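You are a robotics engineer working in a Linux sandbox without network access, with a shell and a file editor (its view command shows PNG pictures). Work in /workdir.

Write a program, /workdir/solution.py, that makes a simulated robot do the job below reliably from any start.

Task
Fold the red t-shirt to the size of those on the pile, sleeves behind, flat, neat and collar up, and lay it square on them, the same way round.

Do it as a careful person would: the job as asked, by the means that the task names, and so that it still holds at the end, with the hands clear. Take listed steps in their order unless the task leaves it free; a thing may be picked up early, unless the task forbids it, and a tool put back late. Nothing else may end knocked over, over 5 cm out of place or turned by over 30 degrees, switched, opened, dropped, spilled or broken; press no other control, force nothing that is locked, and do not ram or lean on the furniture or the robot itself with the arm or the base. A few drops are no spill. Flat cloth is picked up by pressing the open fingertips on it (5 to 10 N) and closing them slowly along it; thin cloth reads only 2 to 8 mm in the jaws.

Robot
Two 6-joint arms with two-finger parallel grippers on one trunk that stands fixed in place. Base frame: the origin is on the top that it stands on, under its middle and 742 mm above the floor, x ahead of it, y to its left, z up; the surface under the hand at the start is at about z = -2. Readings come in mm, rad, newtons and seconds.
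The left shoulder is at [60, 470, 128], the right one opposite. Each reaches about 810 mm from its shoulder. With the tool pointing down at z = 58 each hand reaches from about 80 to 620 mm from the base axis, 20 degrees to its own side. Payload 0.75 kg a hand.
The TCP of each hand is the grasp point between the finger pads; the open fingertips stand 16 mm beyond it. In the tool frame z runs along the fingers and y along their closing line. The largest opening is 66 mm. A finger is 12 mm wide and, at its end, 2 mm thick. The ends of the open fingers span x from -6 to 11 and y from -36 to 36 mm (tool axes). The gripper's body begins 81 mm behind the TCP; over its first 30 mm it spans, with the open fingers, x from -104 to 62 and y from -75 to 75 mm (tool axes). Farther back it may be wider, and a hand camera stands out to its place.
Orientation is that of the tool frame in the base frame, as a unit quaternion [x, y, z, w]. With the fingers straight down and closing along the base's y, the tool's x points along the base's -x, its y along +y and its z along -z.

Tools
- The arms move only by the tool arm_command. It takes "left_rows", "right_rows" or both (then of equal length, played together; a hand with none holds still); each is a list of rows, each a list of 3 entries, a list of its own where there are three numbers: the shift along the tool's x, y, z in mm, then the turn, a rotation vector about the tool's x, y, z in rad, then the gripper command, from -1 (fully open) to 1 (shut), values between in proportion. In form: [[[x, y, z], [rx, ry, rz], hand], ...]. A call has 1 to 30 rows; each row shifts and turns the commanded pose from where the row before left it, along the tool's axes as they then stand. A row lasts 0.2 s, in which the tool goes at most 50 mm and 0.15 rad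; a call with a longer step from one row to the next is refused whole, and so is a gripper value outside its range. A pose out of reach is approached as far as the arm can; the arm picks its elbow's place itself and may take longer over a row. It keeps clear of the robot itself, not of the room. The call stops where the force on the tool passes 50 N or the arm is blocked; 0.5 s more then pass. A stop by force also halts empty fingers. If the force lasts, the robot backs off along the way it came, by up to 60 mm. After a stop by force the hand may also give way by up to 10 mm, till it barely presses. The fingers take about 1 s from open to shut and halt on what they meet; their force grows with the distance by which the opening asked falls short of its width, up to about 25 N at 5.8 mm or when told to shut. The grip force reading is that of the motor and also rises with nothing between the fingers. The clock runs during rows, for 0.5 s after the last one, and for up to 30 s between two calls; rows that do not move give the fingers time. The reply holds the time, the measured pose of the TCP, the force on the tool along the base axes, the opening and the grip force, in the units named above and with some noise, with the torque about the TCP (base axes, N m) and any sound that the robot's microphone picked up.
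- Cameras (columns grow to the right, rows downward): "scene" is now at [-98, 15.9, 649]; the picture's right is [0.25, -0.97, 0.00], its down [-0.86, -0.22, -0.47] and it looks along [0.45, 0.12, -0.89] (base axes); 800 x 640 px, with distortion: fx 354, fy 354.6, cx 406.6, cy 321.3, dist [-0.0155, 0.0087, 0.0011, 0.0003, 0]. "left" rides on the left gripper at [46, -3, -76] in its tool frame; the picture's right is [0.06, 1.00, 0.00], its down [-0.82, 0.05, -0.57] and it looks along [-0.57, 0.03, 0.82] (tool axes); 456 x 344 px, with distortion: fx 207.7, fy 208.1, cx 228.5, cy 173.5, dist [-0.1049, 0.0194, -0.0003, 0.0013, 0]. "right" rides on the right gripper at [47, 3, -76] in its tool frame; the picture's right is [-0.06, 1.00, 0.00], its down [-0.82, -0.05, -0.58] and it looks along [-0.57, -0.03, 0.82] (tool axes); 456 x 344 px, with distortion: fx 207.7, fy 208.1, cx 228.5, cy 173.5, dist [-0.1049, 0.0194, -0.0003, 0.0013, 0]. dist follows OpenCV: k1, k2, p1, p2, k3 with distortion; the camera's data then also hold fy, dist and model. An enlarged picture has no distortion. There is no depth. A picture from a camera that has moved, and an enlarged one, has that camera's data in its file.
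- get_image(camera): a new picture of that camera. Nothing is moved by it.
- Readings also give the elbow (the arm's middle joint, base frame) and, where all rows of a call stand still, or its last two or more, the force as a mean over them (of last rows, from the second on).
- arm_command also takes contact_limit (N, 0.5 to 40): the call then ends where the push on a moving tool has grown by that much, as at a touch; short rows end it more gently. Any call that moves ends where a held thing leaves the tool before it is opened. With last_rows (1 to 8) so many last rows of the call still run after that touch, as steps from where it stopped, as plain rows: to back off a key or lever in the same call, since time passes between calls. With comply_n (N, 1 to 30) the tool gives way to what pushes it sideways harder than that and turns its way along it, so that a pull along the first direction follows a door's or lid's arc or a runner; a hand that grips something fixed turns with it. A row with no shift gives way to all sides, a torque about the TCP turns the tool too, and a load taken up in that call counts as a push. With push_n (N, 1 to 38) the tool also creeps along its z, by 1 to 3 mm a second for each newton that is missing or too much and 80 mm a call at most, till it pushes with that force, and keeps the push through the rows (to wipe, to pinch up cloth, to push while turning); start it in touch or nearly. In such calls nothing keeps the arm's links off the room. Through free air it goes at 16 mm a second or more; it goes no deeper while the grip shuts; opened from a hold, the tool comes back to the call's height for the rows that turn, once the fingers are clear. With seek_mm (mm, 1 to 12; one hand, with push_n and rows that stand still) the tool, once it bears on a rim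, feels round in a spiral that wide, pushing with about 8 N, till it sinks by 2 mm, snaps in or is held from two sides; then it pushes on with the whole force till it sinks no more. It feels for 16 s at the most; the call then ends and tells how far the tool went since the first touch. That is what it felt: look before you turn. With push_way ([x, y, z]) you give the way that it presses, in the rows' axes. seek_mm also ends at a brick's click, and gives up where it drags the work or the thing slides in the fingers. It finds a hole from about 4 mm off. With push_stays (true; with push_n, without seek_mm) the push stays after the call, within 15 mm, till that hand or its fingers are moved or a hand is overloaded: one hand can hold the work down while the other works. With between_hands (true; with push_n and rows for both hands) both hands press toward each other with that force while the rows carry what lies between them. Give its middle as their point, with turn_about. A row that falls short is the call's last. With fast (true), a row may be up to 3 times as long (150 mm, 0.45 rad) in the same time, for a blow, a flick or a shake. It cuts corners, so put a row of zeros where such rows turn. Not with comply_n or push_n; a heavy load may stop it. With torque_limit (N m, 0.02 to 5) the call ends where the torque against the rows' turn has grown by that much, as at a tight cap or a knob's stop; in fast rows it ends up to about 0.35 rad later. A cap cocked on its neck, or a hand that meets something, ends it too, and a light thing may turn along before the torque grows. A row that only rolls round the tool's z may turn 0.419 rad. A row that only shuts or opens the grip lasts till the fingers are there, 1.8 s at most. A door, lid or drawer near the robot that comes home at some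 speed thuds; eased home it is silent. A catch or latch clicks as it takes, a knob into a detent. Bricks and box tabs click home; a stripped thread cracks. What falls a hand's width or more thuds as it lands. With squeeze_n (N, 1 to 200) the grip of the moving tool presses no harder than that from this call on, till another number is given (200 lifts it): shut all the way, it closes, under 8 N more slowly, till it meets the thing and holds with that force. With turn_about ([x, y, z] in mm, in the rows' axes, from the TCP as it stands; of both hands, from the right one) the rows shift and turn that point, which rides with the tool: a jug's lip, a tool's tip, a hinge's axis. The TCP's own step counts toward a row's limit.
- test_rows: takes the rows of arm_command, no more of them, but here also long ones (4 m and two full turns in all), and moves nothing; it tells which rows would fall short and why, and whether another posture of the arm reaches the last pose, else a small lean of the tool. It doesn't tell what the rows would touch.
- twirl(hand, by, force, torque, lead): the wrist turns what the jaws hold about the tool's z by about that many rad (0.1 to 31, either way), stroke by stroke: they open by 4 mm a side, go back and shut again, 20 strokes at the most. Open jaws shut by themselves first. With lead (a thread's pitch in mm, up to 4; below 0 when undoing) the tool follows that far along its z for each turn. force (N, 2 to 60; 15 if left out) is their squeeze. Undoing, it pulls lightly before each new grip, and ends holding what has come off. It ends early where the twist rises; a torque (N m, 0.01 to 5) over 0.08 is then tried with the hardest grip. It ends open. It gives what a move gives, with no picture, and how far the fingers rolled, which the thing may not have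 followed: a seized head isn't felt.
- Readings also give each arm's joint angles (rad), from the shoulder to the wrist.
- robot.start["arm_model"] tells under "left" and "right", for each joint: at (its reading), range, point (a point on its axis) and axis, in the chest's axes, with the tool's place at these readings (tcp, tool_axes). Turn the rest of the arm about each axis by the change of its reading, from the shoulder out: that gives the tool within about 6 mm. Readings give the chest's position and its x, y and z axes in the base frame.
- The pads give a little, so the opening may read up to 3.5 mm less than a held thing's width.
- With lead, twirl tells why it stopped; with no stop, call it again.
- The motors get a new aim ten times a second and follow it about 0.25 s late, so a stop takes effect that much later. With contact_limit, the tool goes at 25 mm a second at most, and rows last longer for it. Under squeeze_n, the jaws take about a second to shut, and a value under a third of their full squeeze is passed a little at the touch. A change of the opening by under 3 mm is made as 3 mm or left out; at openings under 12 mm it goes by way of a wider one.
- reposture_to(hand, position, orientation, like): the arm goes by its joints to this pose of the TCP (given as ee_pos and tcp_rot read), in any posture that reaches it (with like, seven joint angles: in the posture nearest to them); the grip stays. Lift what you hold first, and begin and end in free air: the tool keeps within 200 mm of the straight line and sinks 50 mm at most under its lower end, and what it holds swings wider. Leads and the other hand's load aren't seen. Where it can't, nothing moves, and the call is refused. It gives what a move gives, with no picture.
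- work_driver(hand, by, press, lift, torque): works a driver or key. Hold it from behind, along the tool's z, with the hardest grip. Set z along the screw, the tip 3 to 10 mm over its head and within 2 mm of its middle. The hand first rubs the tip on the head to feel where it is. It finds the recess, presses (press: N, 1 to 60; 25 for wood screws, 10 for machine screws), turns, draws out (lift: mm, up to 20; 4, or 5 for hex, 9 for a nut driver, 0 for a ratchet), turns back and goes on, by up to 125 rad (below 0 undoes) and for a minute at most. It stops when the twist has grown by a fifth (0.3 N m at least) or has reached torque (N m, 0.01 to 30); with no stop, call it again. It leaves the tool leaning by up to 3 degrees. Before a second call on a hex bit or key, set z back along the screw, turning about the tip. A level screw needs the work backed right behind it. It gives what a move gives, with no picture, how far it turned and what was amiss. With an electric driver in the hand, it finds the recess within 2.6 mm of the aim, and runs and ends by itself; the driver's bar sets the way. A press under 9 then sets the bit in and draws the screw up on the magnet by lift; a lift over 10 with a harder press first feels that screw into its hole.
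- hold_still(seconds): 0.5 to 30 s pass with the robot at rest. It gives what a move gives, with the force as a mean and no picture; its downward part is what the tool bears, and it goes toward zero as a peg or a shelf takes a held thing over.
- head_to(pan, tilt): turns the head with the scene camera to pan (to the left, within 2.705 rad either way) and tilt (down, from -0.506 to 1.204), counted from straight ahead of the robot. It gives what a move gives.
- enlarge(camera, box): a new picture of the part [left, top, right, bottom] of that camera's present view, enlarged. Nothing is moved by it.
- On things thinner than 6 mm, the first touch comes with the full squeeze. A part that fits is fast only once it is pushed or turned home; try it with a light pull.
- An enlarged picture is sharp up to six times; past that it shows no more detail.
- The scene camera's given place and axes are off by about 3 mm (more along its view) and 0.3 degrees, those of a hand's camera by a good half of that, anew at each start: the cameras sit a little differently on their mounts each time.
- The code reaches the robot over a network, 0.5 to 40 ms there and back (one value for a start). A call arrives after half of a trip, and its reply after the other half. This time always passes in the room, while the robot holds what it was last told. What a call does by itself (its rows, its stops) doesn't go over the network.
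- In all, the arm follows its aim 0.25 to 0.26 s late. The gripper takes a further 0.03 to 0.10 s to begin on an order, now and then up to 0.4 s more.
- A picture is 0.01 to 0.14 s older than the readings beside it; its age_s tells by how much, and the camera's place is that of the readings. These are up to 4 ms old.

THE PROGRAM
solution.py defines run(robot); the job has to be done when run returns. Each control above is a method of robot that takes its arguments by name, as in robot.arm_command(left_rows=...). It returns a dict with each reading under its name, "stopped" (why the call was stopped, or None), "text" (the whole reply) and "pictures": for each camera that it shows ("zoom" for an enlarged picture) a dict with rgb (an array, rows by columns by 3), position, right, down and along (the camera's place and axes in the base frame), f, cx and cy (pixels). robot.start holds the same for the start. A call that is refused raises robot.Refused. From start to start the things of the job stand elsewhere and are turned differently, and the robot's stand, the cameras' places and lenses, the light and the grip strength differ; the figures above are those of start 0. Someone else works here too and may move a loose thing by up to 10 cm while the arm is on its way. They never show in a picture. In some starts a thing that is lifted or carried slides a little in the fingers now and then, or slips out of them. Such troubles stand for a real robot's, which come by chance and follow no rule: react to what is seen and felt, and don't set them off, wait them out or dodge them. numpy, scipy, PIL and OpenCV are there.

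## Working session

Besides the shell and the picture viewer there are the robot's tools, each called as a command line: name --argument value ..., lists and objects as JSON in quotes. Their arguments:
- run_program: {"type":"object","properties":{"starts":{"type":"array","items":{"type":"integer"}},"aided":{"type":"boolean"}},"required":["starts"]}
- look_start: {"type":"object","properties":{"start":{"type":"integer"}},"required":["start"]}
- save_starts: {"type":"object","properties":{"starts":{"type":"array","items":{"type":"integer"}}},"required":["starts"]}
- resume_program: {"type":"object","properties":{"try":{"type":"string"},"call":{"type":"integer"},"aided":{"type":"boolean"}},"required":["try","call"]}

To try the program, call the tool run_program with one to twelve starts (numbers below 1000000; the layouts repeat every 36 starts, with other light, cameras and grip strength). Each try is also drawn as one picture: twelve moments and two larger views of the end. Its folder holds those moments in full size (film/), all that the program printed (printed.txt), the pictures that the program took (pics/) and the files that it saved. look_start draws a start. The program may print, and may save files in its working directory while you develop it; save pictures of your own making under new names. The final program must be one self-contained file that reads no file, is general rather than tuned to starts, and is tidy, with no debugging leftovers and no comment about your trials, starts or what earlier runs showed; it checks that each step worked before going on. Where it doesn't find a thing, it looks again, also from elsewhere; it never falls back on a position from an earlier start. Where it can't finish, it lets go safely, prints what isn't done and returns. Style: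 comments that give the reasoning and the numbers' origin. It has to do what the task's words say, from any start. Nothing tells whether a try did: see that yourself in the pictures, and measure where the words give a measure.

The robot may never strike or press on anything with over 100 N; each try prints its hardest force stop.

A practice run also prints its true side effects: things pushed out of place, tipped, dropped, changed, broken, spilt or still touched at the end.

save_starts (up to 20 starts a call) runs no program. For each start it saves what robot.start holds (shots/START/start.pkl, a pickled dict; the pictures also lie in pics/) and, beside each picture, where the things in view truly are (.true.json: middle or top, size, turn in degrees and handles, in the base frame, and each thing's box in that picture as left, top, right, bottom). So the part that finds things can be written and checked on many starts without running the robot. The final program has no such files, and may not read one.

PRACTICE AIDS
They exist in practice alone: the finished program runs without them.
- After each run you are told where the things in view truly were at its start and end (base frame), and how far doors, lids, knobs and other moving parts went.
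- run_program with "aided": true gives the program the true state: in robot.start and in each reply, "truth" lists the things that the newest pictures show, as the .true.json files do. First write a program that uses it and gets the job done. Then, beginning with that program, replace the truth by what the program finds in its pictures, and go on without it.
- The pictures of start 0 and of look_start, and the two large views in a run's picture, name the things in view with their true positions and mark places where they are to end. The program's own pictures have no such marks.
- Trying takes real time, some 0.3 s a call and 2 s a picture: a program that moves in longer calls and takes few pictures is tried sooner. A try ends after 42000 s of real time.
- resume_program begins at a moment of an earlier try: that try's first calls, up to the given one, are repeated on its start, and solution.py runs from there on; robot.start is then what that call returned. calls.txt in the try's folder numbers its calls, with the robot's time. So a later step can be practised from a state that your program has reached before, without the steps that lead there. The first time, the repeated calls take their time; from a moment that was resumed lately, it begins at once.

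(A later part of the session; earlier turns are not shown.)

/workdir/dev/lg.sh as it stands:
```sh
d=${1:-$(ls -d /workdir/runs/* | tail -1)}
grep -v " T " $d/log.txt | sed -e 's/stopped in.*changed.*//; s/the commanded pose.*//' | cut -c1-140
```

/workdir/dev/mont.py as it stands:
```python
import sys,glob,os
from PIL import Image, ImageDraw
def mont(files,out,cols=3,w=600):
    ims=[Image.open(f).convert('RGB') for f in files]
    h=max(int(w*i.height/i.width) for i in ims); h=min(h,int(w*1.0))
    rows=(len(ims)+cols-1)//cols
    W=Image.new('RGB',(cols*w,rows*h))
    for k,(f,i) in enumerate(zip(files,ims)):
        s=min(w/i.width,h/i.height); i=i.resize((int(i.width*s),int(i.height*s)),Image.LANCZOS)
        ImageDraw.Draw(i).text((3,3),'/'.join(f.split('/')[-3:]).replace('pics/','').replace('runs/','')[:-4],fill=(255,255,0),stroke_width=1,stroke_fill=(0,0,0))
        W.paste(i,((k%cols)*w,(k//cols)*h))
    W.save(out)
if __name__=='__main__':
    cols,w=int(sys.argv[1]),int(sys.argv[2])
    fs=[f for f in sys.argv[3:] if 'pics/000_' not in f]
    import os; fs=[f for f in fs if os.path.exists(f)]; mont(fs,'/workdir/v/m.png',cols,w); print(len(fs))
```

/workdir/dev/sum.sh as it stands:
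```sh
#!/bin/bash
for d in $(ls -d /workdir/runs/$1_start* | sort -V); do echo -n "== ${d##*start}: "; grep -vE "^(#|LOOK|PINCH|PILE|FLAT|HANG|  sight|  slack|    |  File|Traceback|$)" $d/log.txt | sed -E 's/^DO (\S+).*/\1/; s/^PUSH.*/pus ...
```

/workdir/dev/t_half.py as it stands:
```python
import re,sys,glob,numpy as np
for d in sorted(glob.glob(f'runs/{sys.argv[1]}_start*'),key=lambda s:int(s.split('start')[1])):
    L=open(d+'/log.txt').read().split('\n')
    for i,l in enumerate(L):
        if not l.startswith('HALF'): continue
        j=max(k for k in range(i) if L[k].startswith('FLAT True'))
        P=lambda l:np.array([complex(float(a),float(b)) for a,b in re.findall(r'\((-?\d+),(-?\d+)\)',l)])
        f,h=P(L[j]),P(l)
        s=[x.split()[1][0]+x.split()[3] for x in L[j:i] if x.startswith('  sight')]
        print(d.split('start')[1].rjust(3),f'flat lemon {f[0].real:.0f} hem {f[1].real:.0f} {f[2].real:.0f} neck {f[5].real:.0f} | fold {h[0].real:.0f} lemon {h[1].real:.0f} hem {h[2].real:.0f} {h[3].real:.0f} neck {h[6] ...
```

```bash
cd /workdir; bash dev/sum.sh 037 80; for s in 0 3 9 12 4 19 25 31 5 23 26 29; do echo == $s; grep -E "^(HANG|PACK)" runs/037_start$s/log.txt | sed "s/ green.*//; s/'//g" | cut -c1-160; done
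```

```text
== 0: push corners hem halve H21 [] [] [rel] pat [free] return_pile push [free] The red t-shirt lies folded on the pile. 
== 3: push push corners corners hem halve H27 [] [] [] A1! its length is wrong. take_off corners corners hem TimeoutError 
== 4: push corners corners hem halve H-1 [] [] [] [] A1! something sticks out. take_off corners hem halve TimeoutError 
== 5: push push corners corners hem halve H7 [] A1! its length is wrong. take_off corners Trying again: right hand out of reach, approached as far as the arm can: row 5 ( corners corners hem halve HNone A2! the hem did not come to lie at the shoulders. take_off TimeoutError 
== 9: push push corners corners hem halve H17 [] [] [rel] pat [free] return_pile push push [free] The red t-shirt lies folded on the pile. 
== 12: push push push corners corners hem halve H44 A1! the hem did not come to lie at the shoulders. take_off push corners halve H22 [] [] [] [rel] pat [free] return_pile push [free] The red t-shirt lies folded on the pile. 
== 19: push push corners drag corners hem halve H25 [] [] [rel] pat [free] A1! the shirt is on the pile, but its collar is not in the middle. take_off A2! stopped in row 6 (right hand): the held thing left the tool; the commanded p take_off corners corners corners corners TimeoutError 
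== 23: push push corners corners hem halve H23 [] [] [] [] A1! its length is wrong. take_off corners corners TimeoutError 
== 25: push corners hem halve H12 [] [] [] [rel] pat [free] return_pile push [free] The red t-shirt lies folded on the pile. 
== 26: push push corners corners hem halve HNone A1! the hem did not come to lie at the shoulders. take_off corners hem halve H-1 [] [] [] [] A2! something sticks out. take_off TimeoutError 
== 29: push push corners corners hem halve H10 [] [] [] [] A1! its collar is not in the middle. take_off corners TimeoutError 
== 31: corners corners hem push push halve H21 [] [] A1! its edges are off the pile's. take_off corners corners hem halve H23 [] [] [] [] A2! something sticks out. take_off TimeoutError 
== 0
HANG 3 [(-101,92)393 o2.7, (-96,-89)386 o1.9] [(-59,-99)349, (-87,-87)144, (-150,19)67, (-26,23)279, (-132,-94)301]
PACK  t07 (23,-4) -1 229x176 col 12 L5 W21 E102 B80 J1 S70 C48 V45 | mean 15 top 50 (103,34)40 (126,-16)34 (18,25)38 (8,7)65 (106,7)58
PACK  t08 (7,2) 1 230x164 col -0 L3 W71 E49 B0 J3 S59 C0 V38 | mean 14 top 47 (93,44)40 (114,5)40 (-29,55)38 (-10,-22)58 (89,5)56
PACK rel t09 (5,3) 4 226x174 col 0 L20 W30 E57 B0 J21 S42 C0 V53 | mean 13 top 37 (95,43)40 (114,5)40 (-27,52)38 (-9,-24)58 (93,3)55
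PACK free t10 (4,1) 5 224x175 col 0 L29 W27 E64 B0 J28 S37 C0 V46 | mean 10 top 29 (95,43)39 (114,5)39 (-28,52)37 (-6,-26)52 (94,2)53
PACK free t13 (4,1) 5 226x176 col -2 L23 W24 E62 B0 J30 S38 C8 V41 | mean 10 top 29 (96,44)40 (115,8)40 (-26,51)37 (-5,-26)52 (95,4)54 None
== 3
HANG 3 [(-99,88)393 o3.3, (-99,-83)380 o3.0] [(-62,-99)373, (-92,-43)119, (-144,79)70, (-57,-10)318, (-139,-76)269]
PACK  t09 (23,3) -6 211x181 col 6 L23 W27 E145 B80 J64 S74 C24 V46 | mean 14 top 52 (109,69)34 (93,24)38 (-32,29)36 (50,-24)45 (107,-5)48
PACK  t10 (-3,-3) 0 221x189 col 4 L12 W11 E20 B0 J71 S83 C16 V57 | mean 11 top 42 (88,69)37 (71,16)38 (-64,28)34 (26,-32)45 (79,-12)48
PACK  t11 (-14,-2) 1 257x181 col -32 L147 W20 E135 B0 J102 S96 C128 V73 | mean 9 top 43 (92,67)38 (67,23)38 (-115,20)27 (30,-30)44 (73,-28)47
== 9
HANG 3 [(-101,80)394 o3.8, (-95,-81)381 o2.9] [(-80,-74)343, (-94,-36)137, (-141,42)70, (-62,3)318, (-130,-87)295]
PACK  t09 (10,3) -4 214x168 col 16 L23 W74 E82 B40 J35 S36 C64 V45 | mean 15 top 45 (75,47)37 (69,24)35 (-1,55)36 (7,5)59 (111,12)44
PACK  t10 (-4,-2) 1 224x182 col 8 L12 W18 E31 B0 J43 S53 C32 V51 | mean 14 top 46 (62,54)36 (51,11)36 (-27,28)35 (1,35)53 (101,24)40
PACK rel t11 (-6,3) 3 225x191 col -4 L18 W17 E55 B0 J33 S52 C16 V70 | mean 13 top 45 (63,51)36 (51,10)36 (-28,26)35 (1,34)53 (99,22)38
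PACK free t12 (-7,3) 4 221x193 col -6 L2 W28 E53 B0 J49 S29 C24 V50 | mean 9 top 34 (64,49)35 (50,10)36 (-28,26)34 (-1,33)46 (101,18)38
PACK free t16 (-7,3) 4 219x198 col -2 L6 W46 E62 B0 J41 S30 C8 V41 | mean 9 top 35 (63,45)36 (47,7)36 (-33,23)34 (-6,30)47 (99,14)38 None
== 12
HANG 3 [(-99,83)394 o3.4, (-100,-75)383 o3.4] [(-85,-98)353, (-99,-63)142, (-158,46)75, (-47,-26)292, (-139,-87)290]
PACK  t16 (25,0) -11 205x186 col 34 L103 W38 E233 B120 J123 S54 C136 V39 | mean 17 top 60 (113,63)46 (118,-20)37 (11,12)35 (43,27)46 (117,8)53
PACK  t17 (6,-8) 4 216x179 col 18 L60 W11 E83 B40 J38 S80 C72 V33 | mean 16 top 62 (87,72)45 (93,-2)37 (-45,10)34 (25,26)53 (96,14)55
PACK  t18 (1,-1) 2 219x172 col 10 L47 W19 E42 B0 J40 S73 C40 V40 | mean 16 top 60 (86,69)42 (83,13)37 (-54,24)34 (21,14)51 (93,16)54
PACK rel t19 (2,2) 7 217x184 col -2 L57 W27 E88 B40 J59 S33 C8 V40 | mean 15 top 44 (87,61)36 (83,12)36 (-53,22)35 (22,11)51 (94,11)45
PACK free t20 (-1,1) 8 213x190 col -18 L72 W52 E100 B0 J62 S26 C72 V37 | mean 10 top 37 (86,60)36 (82,11)36 (-53,22)33 (22,6)48 (97,5)45
PACK free t23 (-1,1) 8 212x197 col -20 L76 W79 E103 B0 J61 S27 C80 V45 | mean 10 top 37 (85,63)36 (81,12)36 (-52,26)33 (21,10)48 (95,7)45
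== 4
HANG 10 [(-99,94)392 o3.6, (-101,-88)383 o2.4] [(-90,-74)334, (-116,-51)134, (-141,48)67, (-59,-19)276, (-132,-90)290]
PACK  t08 (-1,1) 1 215x181 col 6 L26 W17 E21 B0 J127 S42 C24 V53 | mean 14 top 45 (79,37)42 (68,2)37 (-34,48)32 (34,6)51 (106,1)37
PACK  t09 (-5,4) 4 216x181 col -12 L23 W19 E55 B0 J151 S40 C48 V56 | mean 13 top 42 (78,35)39 (61,5)36 (-48,49)32 (30,-14)52 (105,4)36
PACK  t10 (-3,3) 1 220x188 col 10 L9 W11 E23 B0 J123 S40 C40 V50 | mean 12 top 41 (86,33)38 (62,-1)36 (-43,45)32 (33,-30)50 (108,1)36
PACK  t11 (0,-0) 1 222x184 col 6 L1 W7 E9 B0 J150 S45 C24 V46 | mean 12 top 41 (88,26)38 (60,2)35 (-39,49)32 (35,-39)46 (110,-8)37
== 19
HANG 10 [(-100,91)392 o3.5, (-94,-88)381 o2.0] [(-82,-78)326, (-56,-27)155, (-157,69)68, (-57,20)295, (-126,-75)273]
PACK  t09 (26,-9) 5 225x195 col 16 L27 W31 E150 B80 J38 S48 C64 V43 | mean 19 top 51 (94,37)47 (98,14)38 (-20,14)36 (35,8)59 (104,-5)45
PACK  t10 (-7,-0) -0 237x183 col 4 L66 W14 E63 B0 J72 S46 C16 V51 | mean 16 top 53 (65,30)41 (61,33)38 (-68,50)31 (13,-14)58 (87,-12)50
PACK rel t11 (-10,0) 1 232x187 col -20 L47 W1 E71 B0 J69 S51 C80 V59 | mean 16 top 52 (65,28)40 (62,32)37 (-69,49)32 (14,-14)58 (89,-12)50
PACK free t12 (-12,2) 1 233x189 col -28 L52 W8 E82 B0 J66 S45 C112 V37 | mean 10 top 47 (69,27)39 (62,32)37 (-69,48)30 (10,-18)49 (90,-16)45
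== 25
HANG 10 [(-101,86)394 o2.1, (-98,-83)381 o3.6] [(-84,-96)404, (-84,-37)120, (-167,64)64, (-50,-20)341, (-139,-77)270]
PACK  t07 (7,4) 1 208x175 col -14 L82 W5 E77 B40 J49 S56 C56 V42 | mean 14 top 51 (95,100)38 (88,39)31 (-4,44)30 (50,-9)44 (101,0)42
PACK  t08 (1,3) 1 211x176 col -18 L69 W4 E45 B0 J83 S39 C72 V52 | mean 13 top 51 (89,100)31 (73,35)30 (-25,45)29 (55,-16)49 (98,-5)40
PACK  t09 (-1,7) 0 213x171 col -12 L62 W22 E38 B0 J31 S34 C48 V51 | mean 14 top 52 (87,103)30 (80,34)31 (-21,53)30 (55,-14)52 (99,-0)38
PACK rel t10 (4,6) 1 224x174 col -18 L17 W8 E37 B0 J43 S52 C72 V51 | mean 14 top 51 (95,94)26 (80,32)31 (-20,49)30 (56,-16)52 (99,-3)38
PACK free t11 (-4,6) 2 219x179 col -22 L38 W13 E46 B0 J22 S41 C88 V57 | mean 10 top 37 (96,91)25 (79,31)31 (-21,49)29 (56,-18)51 (101,-5)36
PACK free t14 (-4,6) 2 218x182 col -10 L43 W21 E50 B0 J37 S44 C40 V46 | mean 11 top 36 (96,88)25 (79,29)31 (-20,46)29 (54,-21)51 (100,-9)36
== 31
HANG 10 [(-99,90)393 o3.8, (-98,-86)382 o2.6] [(-68,-97)354, (-95,-43)119, (-152,67)52, (-52,47)286, (-131,-67)275]
PACK  t10 (7,-8) 1 221x184 col -24 L2 W5 E40 B0 J96 S34 C96 V51 | mean 13 top 47 (110,58)35 (95,7)37 (-33,73)35 (-1,-7)45 (97,-22)46
PACK  t11 (-13,3) 4 255x181 col 14 L133 W9 E145 B0 J111 S47 C56 V46 | mean 11 top 49 (104,61)36 (82,12)36 (-100,71)30 (-6,-11)46 (81,-30)53
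HANG 10 [(-100,92)393 o3.2, (-98,-89)382 o2.3] [(-79,-103)367, (-92,-29)119, (-132,80)61, (-51,26)264, (-126,-66)276]
PACK  t19 (-1,-2) -4 219x178 col -20 L12 W20 E47 B0 J81 S35 C80 V54 | mean 13 top 47 (114,72)41 (74,23)36 (-52,65)35 (4,-34)47 (93,-17)47
PACK  t20 (-15,-1) 4 239x180 col 20 L66 W10 E115 B0 J82 S51 C80 V54 | mean 12 top 47 (112,83)42 (63,27)36 (-90,53)33 (3,-33)47 (89,-11)47
PACK  t21 (-4,2) 3 237x173 col -24 L61 W40 E64 B0 J93 S38 C96 V45 | mean 13 top 47 (124,80)41 (79,30)36 (-76,76)35 (14,-35)49 (98,-15)51
PACK  t22 (3,2) -3 236x186 col -18 L53 W14 E59 B0 J100 S39 C72 V31 | mean 12 top 48 (129,78)41 (84,7)36 (-67,62)36 (15,-30)44 (101,-15)47
== 5
HANG 17 [(-98,103)391 o3.4, (-99,-98)381 o2.0] [(-66,108)194, (-119,48)92, (-155,63)65, (-60,-13)277, (-126,-79)281]
PACK  t09 (-23,-3) 2 285x177 col 6 L249 W29 E225 B0 J37 S69 C24 V48 | mean 12 top 40 (-118,-1)33 (-60,53)40 (-47,50)36 (29,-30)52 (102,-11)50
== 23
HANG 17 [(-98,96)393 o3.4, (-97,-95)385 o2.2] [(-85,-110)357, (-91,-36)128, (-143,67)64, (-54,10)274, (-125,-77)268]
PACK  t09 (-2,-9) -2 225x178 col -18 L48 W30 E66 B0 J96 S71 C72 V44 | mean 11 top 46 (115,64)55 (81,19)39 (-54,59)31 (24,-21)54 (98,-21)49
PACK  t10 (-5,-7) 0 235x193 col -4 L76 W32 E60 B0 J64 S78 C16 V43 | mean 8 top 47 (115,77)52 (73,19)39 (-84,28)31 (21,-30)47 (99,-8)47
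PACK  t11 (-2,-2) 4 242x185 col -8 L105 W4 E86 B0 J113 S66 C32 V44 | mean 9 top 46 (119,82)51 (73,32)39 (-86,42)28 (27,-23)47 (101,-5)48
PACK  t12 (-2,1) 2 251x185 col -14 L138 W5 E92 B0 J100 S62 C56 V52 | mean 8 top 47 (124,78)54 (77,24)39 (-83,47)28 (31,-20)47 (99,-12)48
== 26
HANG 17 [(-98,91)393 o3.7, (-102,-80)384 o2.8] [(-104,-73)337, (-119,-35)145, (-157,45)80, (-53,-12)274, (-150,-83)304]
PACK  t15 (5,-2) -2 215x179 col 30 L18 W9 E42 B0 J123 S22 C120 V43 | mean 17 top 62 (72,38)33 (64,-1)33 (-10,13)32 (23,-34)49 (104,17)56
PACK  t16 (-4,-1) -2 221x179 col 22 L7 W11 E29 B0 J118 S33 C88 V53 | mean 16 top 64 (69,40)34 (39,13)33 (-40,11)32 (27,-37)57 (100,23)54
PACK  t17 (-3,0) 0 219x177 col 22 L2 W19 E14 B0 J134 S28 C88 V42 | mean 15 top 63 (72,41)33 (40,18)33 (-38,11)32 (30,-41)52 (101,25)52
PACK  t18 (-0,2) 2 213x168 col 18 L27 W52 E42 B0 J117 S15 C72 V32 | mean 17 top 64 (77,41)33 (49,22)33 (-26,7)32 (32,-39)58 (102,32)49
== 29
HANG 17 [(-97,93)393 o3.4, (-102,-88)386 o3.4] [(-62,-89)390, (-104,-41)140, (-149,35)85, (-58,-11)341, (-142,-83)311]
PACK  t09 (6,-0) 0 212x187 col 20 L19 W5 E38 B0 J45 S49 C80 V38 | mean 13 top 56 (98,68)33 (76,6)36 (-11,18)35 (21,-39)44 (101,23)59
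PACK  t10 (1,3) 3 215x179 col -28 L8 W34 E47 B0 J17 S49 C112 V62 | mean 13 top 61 (97,66)35 (69,8)36 (-23,20)35 (9,-44)51 (93,31)64
PACK  t11 (-4,4) -0 215x184 col 36 L9 W12 E23 B0 J34 S46 C144 V49 | mean 12 top 60 (99,66)34 (60,2)36 (-22,13)35 (14,-33)50 (92,41)53
PACK  t12 (-3,-2) 1 213x190 col 36 L17 W13 E24 B0 J30 S47 C144 V50 | mean 11 top 58 (104,63)33 (60,2)36 (-21,4)35 (12,-41)50 (94,45)52
```

```bash
cd /workdir && R=runs/037_start; python3 dev/mont.py 8 245 ${R}0/p{07,08,09,13}.png ${R}9/p{09,10,11,16}.png ${R}12/p{16,18,19,23}.png ${R}25/p{07,09,10,14}.png ${R}19/p{09,10,11,12}.png ${R}3/p{09,10,11}.png ${R}5/p09.png ${R}4/p{08,11}.png ${R}31/p{10,11,19,22}.png ${R}23/p{09,12}.png ${R}26/p{15,16,17,18}.png ${R}29/p{09,10,11,12}.png
```

```text
40
```

View /workdir/v/m.png

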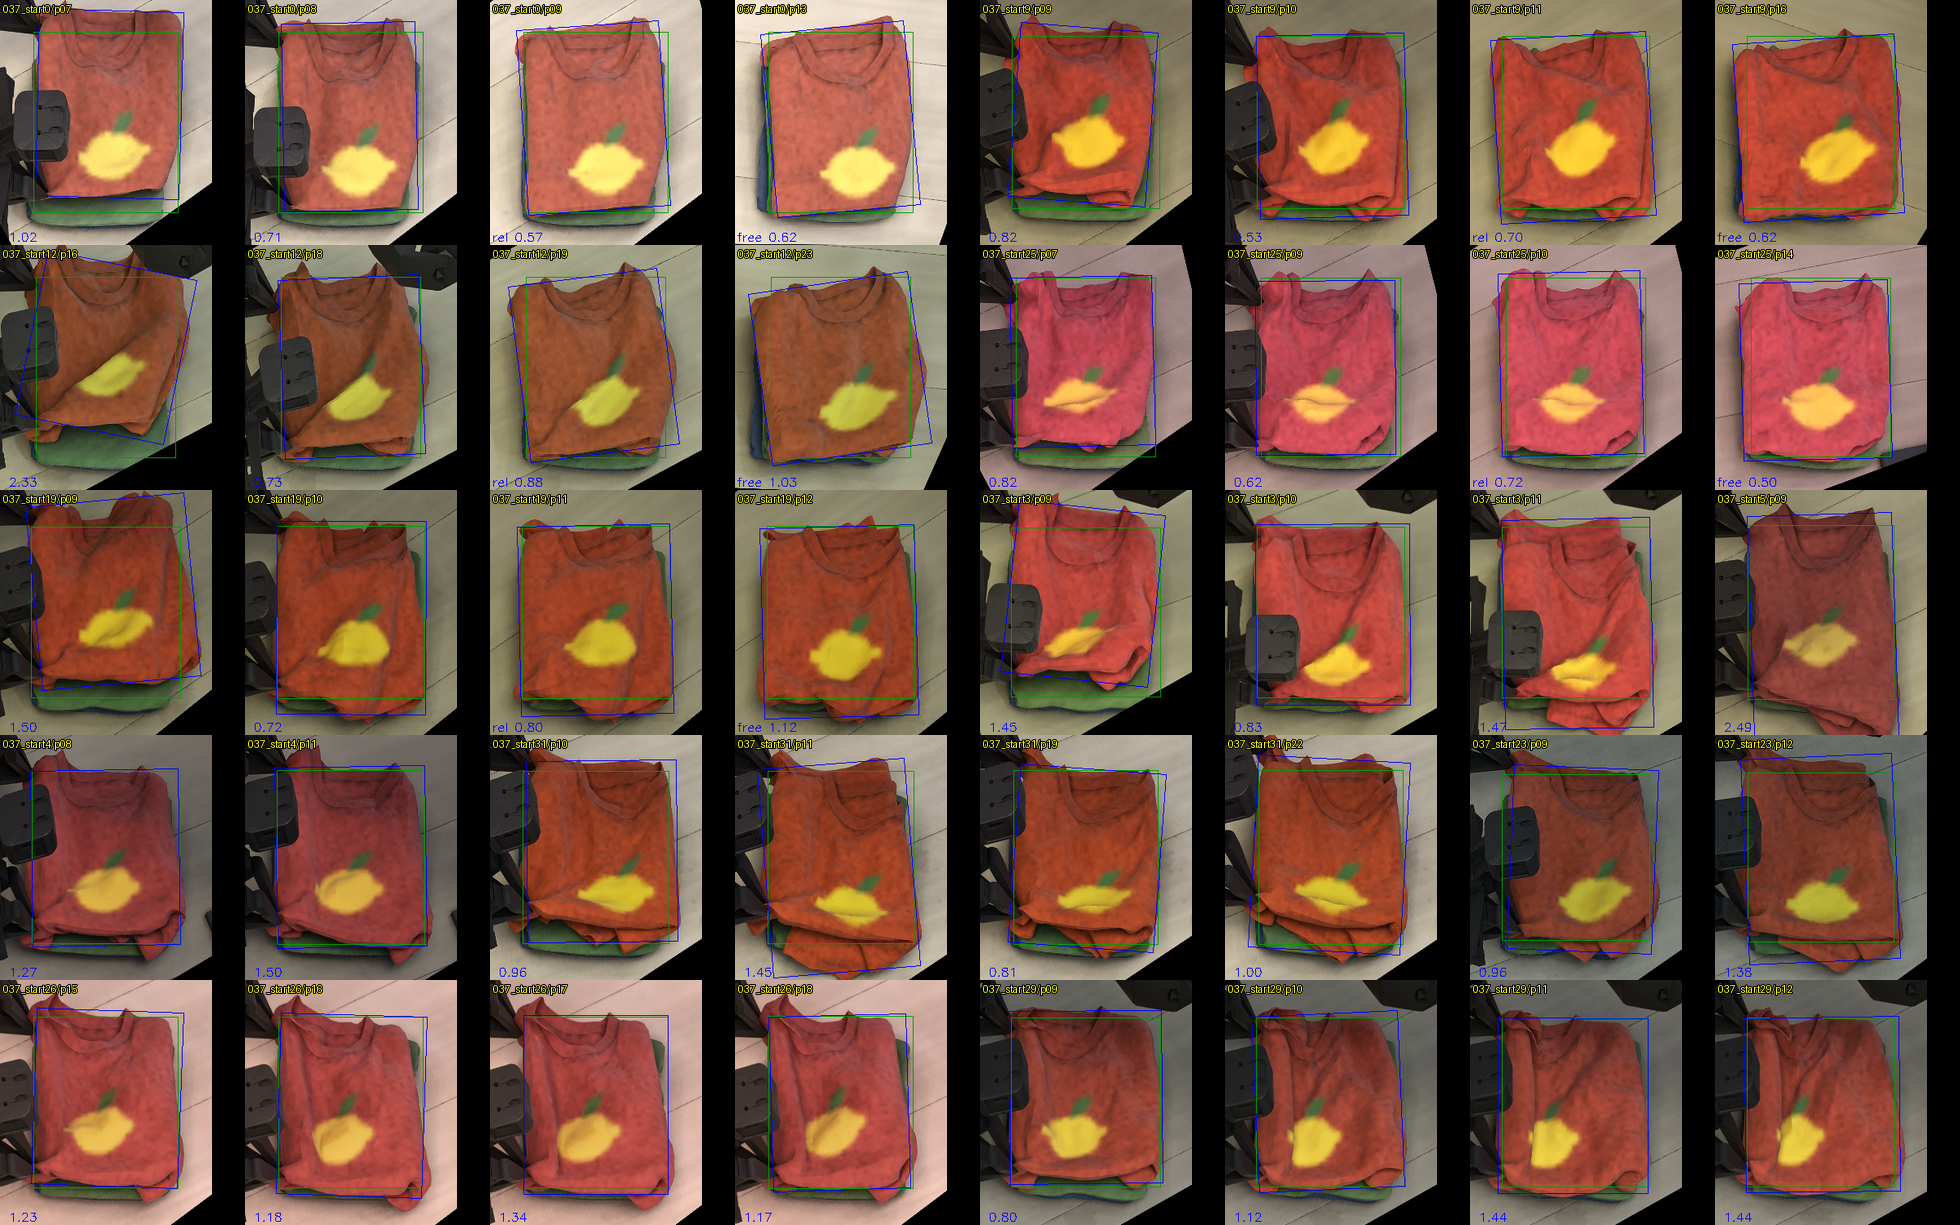

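```bash
cd /workdir && python3 dev/t_half.py 036 | cut -c1-130; python3 dev/t_half.py 037 | cut -c1-130; F=""; for s in 0 3 9 12 4 19 25 31 5 23 26 29; do for n in $(awk '/^LOOK/{n=$2} /^HALF/{print n}' runs/037_start$s/log.txt); do F="$F runs/037_start$s/$n.png"; done; done; python3 dev/mont.py 6 330 $F
```

```text
  1 flat lemon 263 hem -219 -222 neck 196 | fold -19 lemon 59 hem 195 180 neck 214 | neck shift -1 hemloss 43 61 total 15 l(-3,3) 
  2 flat lemon 265 hem -218 -215 neck 203 | fold -15 lemon 56 hem 195 199 neck 210 | neck shift -8 hemloss 38 31 total 12 l(2,-10)
  7 flat lemon 260 hem -221 -218 neck 199 | fold -23 lemon 58 hem 201 195 neck 212 | neck shift -10 hemloss 43 46 total 8 l(-3,-4)
 10 flat lemon 265 hem -223 -227 neck 199 | fold -14 lemon 63 hem 199 196 neck 219 | neck shift 6 hemloss 38 45 total 8 l(-11,1) r
 11 flat lemon 261 hem -222 -220 neck 199 | fold -27 lemon 59 hem 198 189 neck 220 | neck shift -6 hemloss 51 58 total 6 l(1,-3) r
 14 flat lemon 258 hem -211 -215 neck 204 | fold -20 lemon 59 hem 204 183 neck 216 | neck shift -8 hemloss 27 52 total 8 l(5,-1) r
  0 flat lemon 267 hem -214 -228 neck 199 | fold -19 lemon 48 hem 203 209 neck 204 | neck shift -14 hemloss 30 38 total 10 l(-12,-
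  3 flat lemon 262 hem -218 -231 neck 193 | fold -10 lemon 50 hem 206 205 neck 198 | neck shift -5 hemloss 22 36 total 14 l(-9,-7)
  4 flat lemon 261 hem -228 -227 neck 196 | fold -18 lemon 59 hem 204 197 neck 216 | neck shift 2 hemloss 42 48 total 7 l(-5,-6) r
  5 flat lemon 263 hem -220 -227 neck 195 | fold -26 lemon 56 hem 195 196 neck 211 | neck shift -10 hemloss 51 57 total 12 l(-9,-4
  5 flat lemon 260 hem -227 -222 neck 195 | fold -26 lemon 61 hem 200 174 neck 220 | neck shift -1 hemloss 53 74 total 12 l(-4,-4)
  9 flat lemon 260 hem -213 -221 neck 198 | fold -14 lemon 58 hem 196 193 neck 214 | neck shift 2 hemloss 31 42 total 6 l(-1,-2) r
 12 flat lemon 254 hem -208 -205 neck 191 | fold -5 lemon 39 hem 219 215 neck 198 | neck shift 2 hemloss -6 -5 total -18 l(-5,-4) 
 12 flat lemon 265 hem -229 -230 neck 188 | fold -20 lemon 51 hem 212 213 neck 206 | neck shift -2 hemloss 37 37 total -1 l(-6,-4)
 19 flat lemon 263 hem -218 -217 neck 192 | fold -10 lemon 51 hem 204 195 neck 198 | neck shift -4 hemloss 24 32 total 12 l(-5,0) 
 23 flat lemon 261 hem -216 -197 neck 202 | fold -2 lemon 54 hem 206 179 neck 207 | neck shift 3 hemloss 12 20 total 9 l(-1,4) r(3
 25 flat lemon 264 hem -217 -219 neck 206 | fold -25 lemon 55 hem 202 182 neck 202 | neck shift -29 hemloss 40 62 total 30 l(2,-5)
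 26 flat lemon 261 hem -218 -219 neck 204 | fold -23 lemon 67 hem 188 195 neck 230 | neck shift 3 hemloss 53 47 total 1 l(4,1) r(-
 26 flat lemon 259 hem -217 -218 neck 200 | fold -23 lemon 60 hem 202 194 neck 215 | neck shift -8 hemloss 38 47 total 4 l(4,1) r(
 29 flat lemon 263 hem -220 -223 neck 201 | fold -28 lemon 54 hem 206 198 neck 212 | neck shift -17 hemloss 42 53 total 8 l(1,-1) 
 31 flat lemon 263 hem -226 -223 neck 195 | fold -3 lemon 48 hem 199 191 neck 192 | neck shift -6 hemloss 30 35 total 32 l(6,6) r(
 31 flat lemon 263 hem -210 -214 neck 198 | fold -5 lemon 48 hem 204 198 neck 199 | neck shift -4 hemloss 11 21 total 10 l(0,7) r(
16
```

View /workdir/v/m.png

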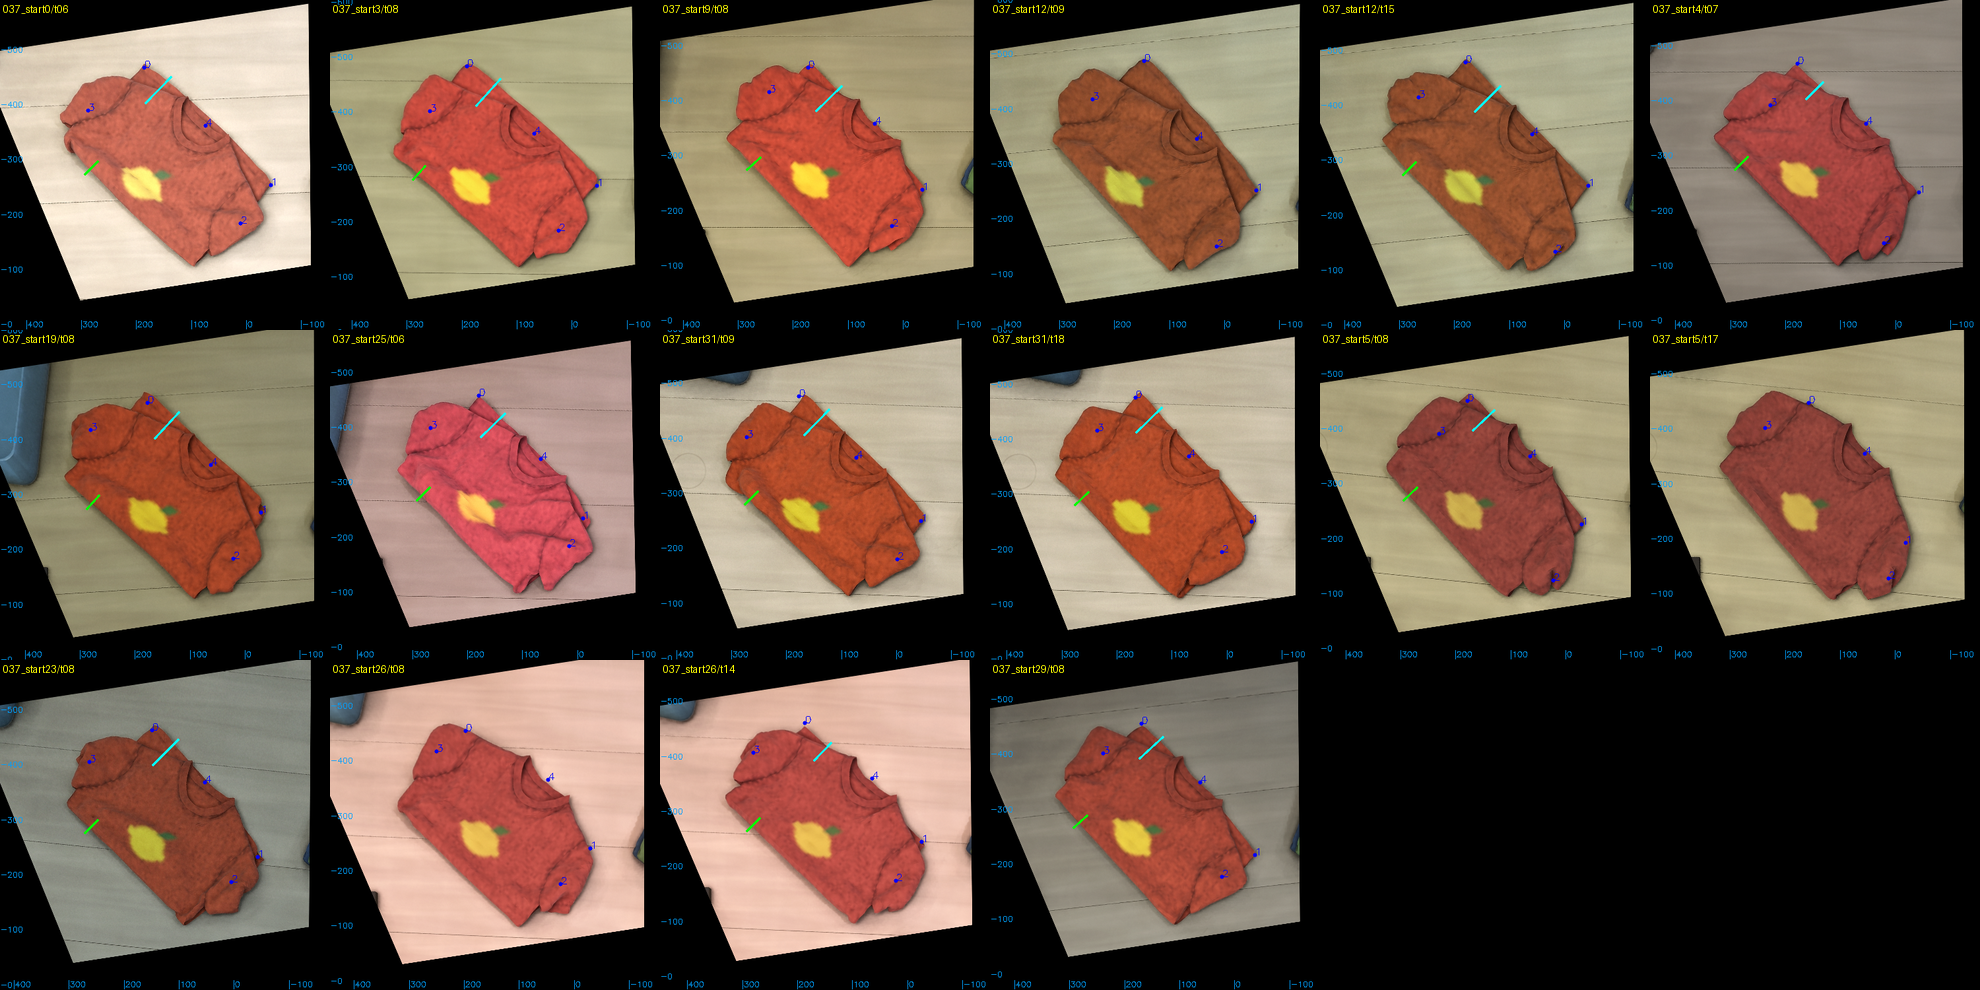

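```bash
cd /workdir && F=""; G=""; for s in 0 9 12 4 26 29 3 25 31 23 19 5; do L=runs/037_start$s/log.txt; n=$(awk '/sight right/{n=$3} /^HANG/{print n; exit}' $L); m=$(awk '/sight left/{n=$3} /^HANG/{print n; exit}' $L); F="$F runs/037_start$s/$n.png"; G="$G runs/037_start$s/$m.png"; done; python3 dev/mont.py 6 300 $F $G; for s in 0 3 31; do awk '/^HALF/{b=""} {b=b"\n"$0} /^HANG/{print b; exit}' runs/037_start$s/log.txt | sed -E 's/\[[0-9]+ [0-9.]+\] //; s/stopped in.*//' | grep -v "touch_down\|approach" | cut -c1-130; done
```

```text
24

HALF (-19,8) 2 (48,5) ['(203,149)0', '(209,-165)2', '(121,-173)-1', '(76,169)-1', '(204,-5)7'] collar (217,5) hem-sh 21
PINCH left (285,282) out 136 facing -134 lean 0.12
PINCH right (426,160) out -44 facing 50 lean 0.77
  sight left h15 (-13,-10) floor -4
  sight right h16 (-3,9) floor -4
#87 _/pinch n1 | l [274 273  24] F[2 1 2] o34.0 | r [429 173  12] F[ -6 -11   2] o65.9  
#90 _/pinch n1 | l [275 273   1] F[-2  0 14] o34.6 | r [426 173  12] F[ 9 15  4] o65.6  
  sight left h17 (-9,-1) floor -1
  sight right h18 (-13,-1) floor 1
#93 pinch/correct n6 | l [272 281   1] F[0 0 4] o34.3 | r [419 162  13] F[-3 -3 10] o65.9  
  sight left h19 (-11,-3) floor -1
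  sight right h20 (-13,-0) floor 1
#96 pinch/shut n8 | l [276 278   1] F[-5  5 13] o3.0 | r [413 168  10] F[ -4 -12   5] o2.2  
#97 lift_halved/go n13 | l [209 201 393] F[-2  4 -6] o2.7 | r [354  92 386] F[2 5 1] o1.9  
HANG 3 ['(-101,92)393 o2.7', '(-96,-89)386 o1.9'] ['(-59,-99)349', '(-87,-87)144', '(-150,19)67', '(-26,23)279', '(-132,-94)301']

HALF (-10,8) 3 (50,6) ['(206,159)-2', '(205,-162)1', '(98,-166)-2', '(100,154)-1', '(198,-14)2'] collar (217,-0) hem-sh 27
PINCH left (289,278) out 138 facing -132 lean 0.12
PINCH right (435,152) out -42 facing 51 lean 0.77
  sight left h20 (-11,-9) floor -4
  sight right h21 (-1,11) floor -4
#123 _/pinch n1 | l [282 269  26] F[ 1 -1  3] o34.4 | r [438 164  11] F[ -6 -10   1] o65.9  
#126 _/pinch n1 | l [282 268  -1] F[ 1  1 10] o34.4 | r [438 164   7] F[5 7 8] o65.9  
  sight left h22 (-9,-4) floor -3
  sight right h23 (-2,9) floor -4
#129 pinch/correct n5 | l [277 272  -1] F[-2  1 15] o34.8  
  sight left h24 (-9,-1) floor -3
#131 pinch/shut n8 | l [281 269  -1] F[-3  2 13] o3.7 | r [424 172   8] F[-6 -7  6] o2.6  
#132 lift_halved/go n13 | l [224 188 393] F[-2  4 -6] o3.3 | r [367  92 380] F[ 0  2 -1] o3.0  
HANG 3 ['(-99,88)393 o3.3', '(-99,-83)380 o3.0'] ['(-62,-99)373', '(-92,-43)119', '(-144,79)70', '(-57,-10)318', '(-139,-76)269']

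HALF (-3,1) 1 (48,5) ['(199,160)-4', '(191,-158)5', '(111,-176)-4', '(79,175)-4', '(192,6)1'] collar (213,5) hem-sh 21
PINCH left (292,264) out 136 facing -134 lean 0.12
PINCH right (429,146) out -44 facing 49 lean 0.72
  sight left h19 (6,15) floor -4
  sight right h20 (4,20) floor -4
#126 _/pinch n1 | l [303 278  27] F[ 0 -1  2] o34.3 | r [442 166  16] F[-3 -8  6] o66.0  
#129 _/pinch n1 | l [304 276  -3] F[-4  3 20] o35.6 | r [439 166   9] F[ 7 11  5] o65.8  
  sight left h21 (-10,3) floor -6
  sight right h22 (-1,16) floor -2
#132 pinch/correct n7 | l [281 267  -3] F[-1  1 10] o34.6 | r [434 164   9] F[1 0 4] o66.0  
  sight left h23 (4,17) floor -5
  sight right h24 (-2,14) floor -2
#135 pinch/correct n6 | l [293 278  -3] F[-1 -1  8] o34.6  
#136 pinch/shut n8 | l [296 276  -3] F[-4  3 12] o4.2 | r [425 172   9] F[-4 -8  4] o2.7  
#137 lift_halved/go n13 | l [229 203 393] F[-2  3 -5] o3.8 | r [366  93 382] F[ 0  0 -4] o2.6  
HANG 10 ['(-99,90)393 o3.8', '(-98,-86)382 o2.6'] ['(-68,-97)354', '(-95,-43)119', '(-152,67)52', '(-52,47)286', '(-131,-67)275']
```

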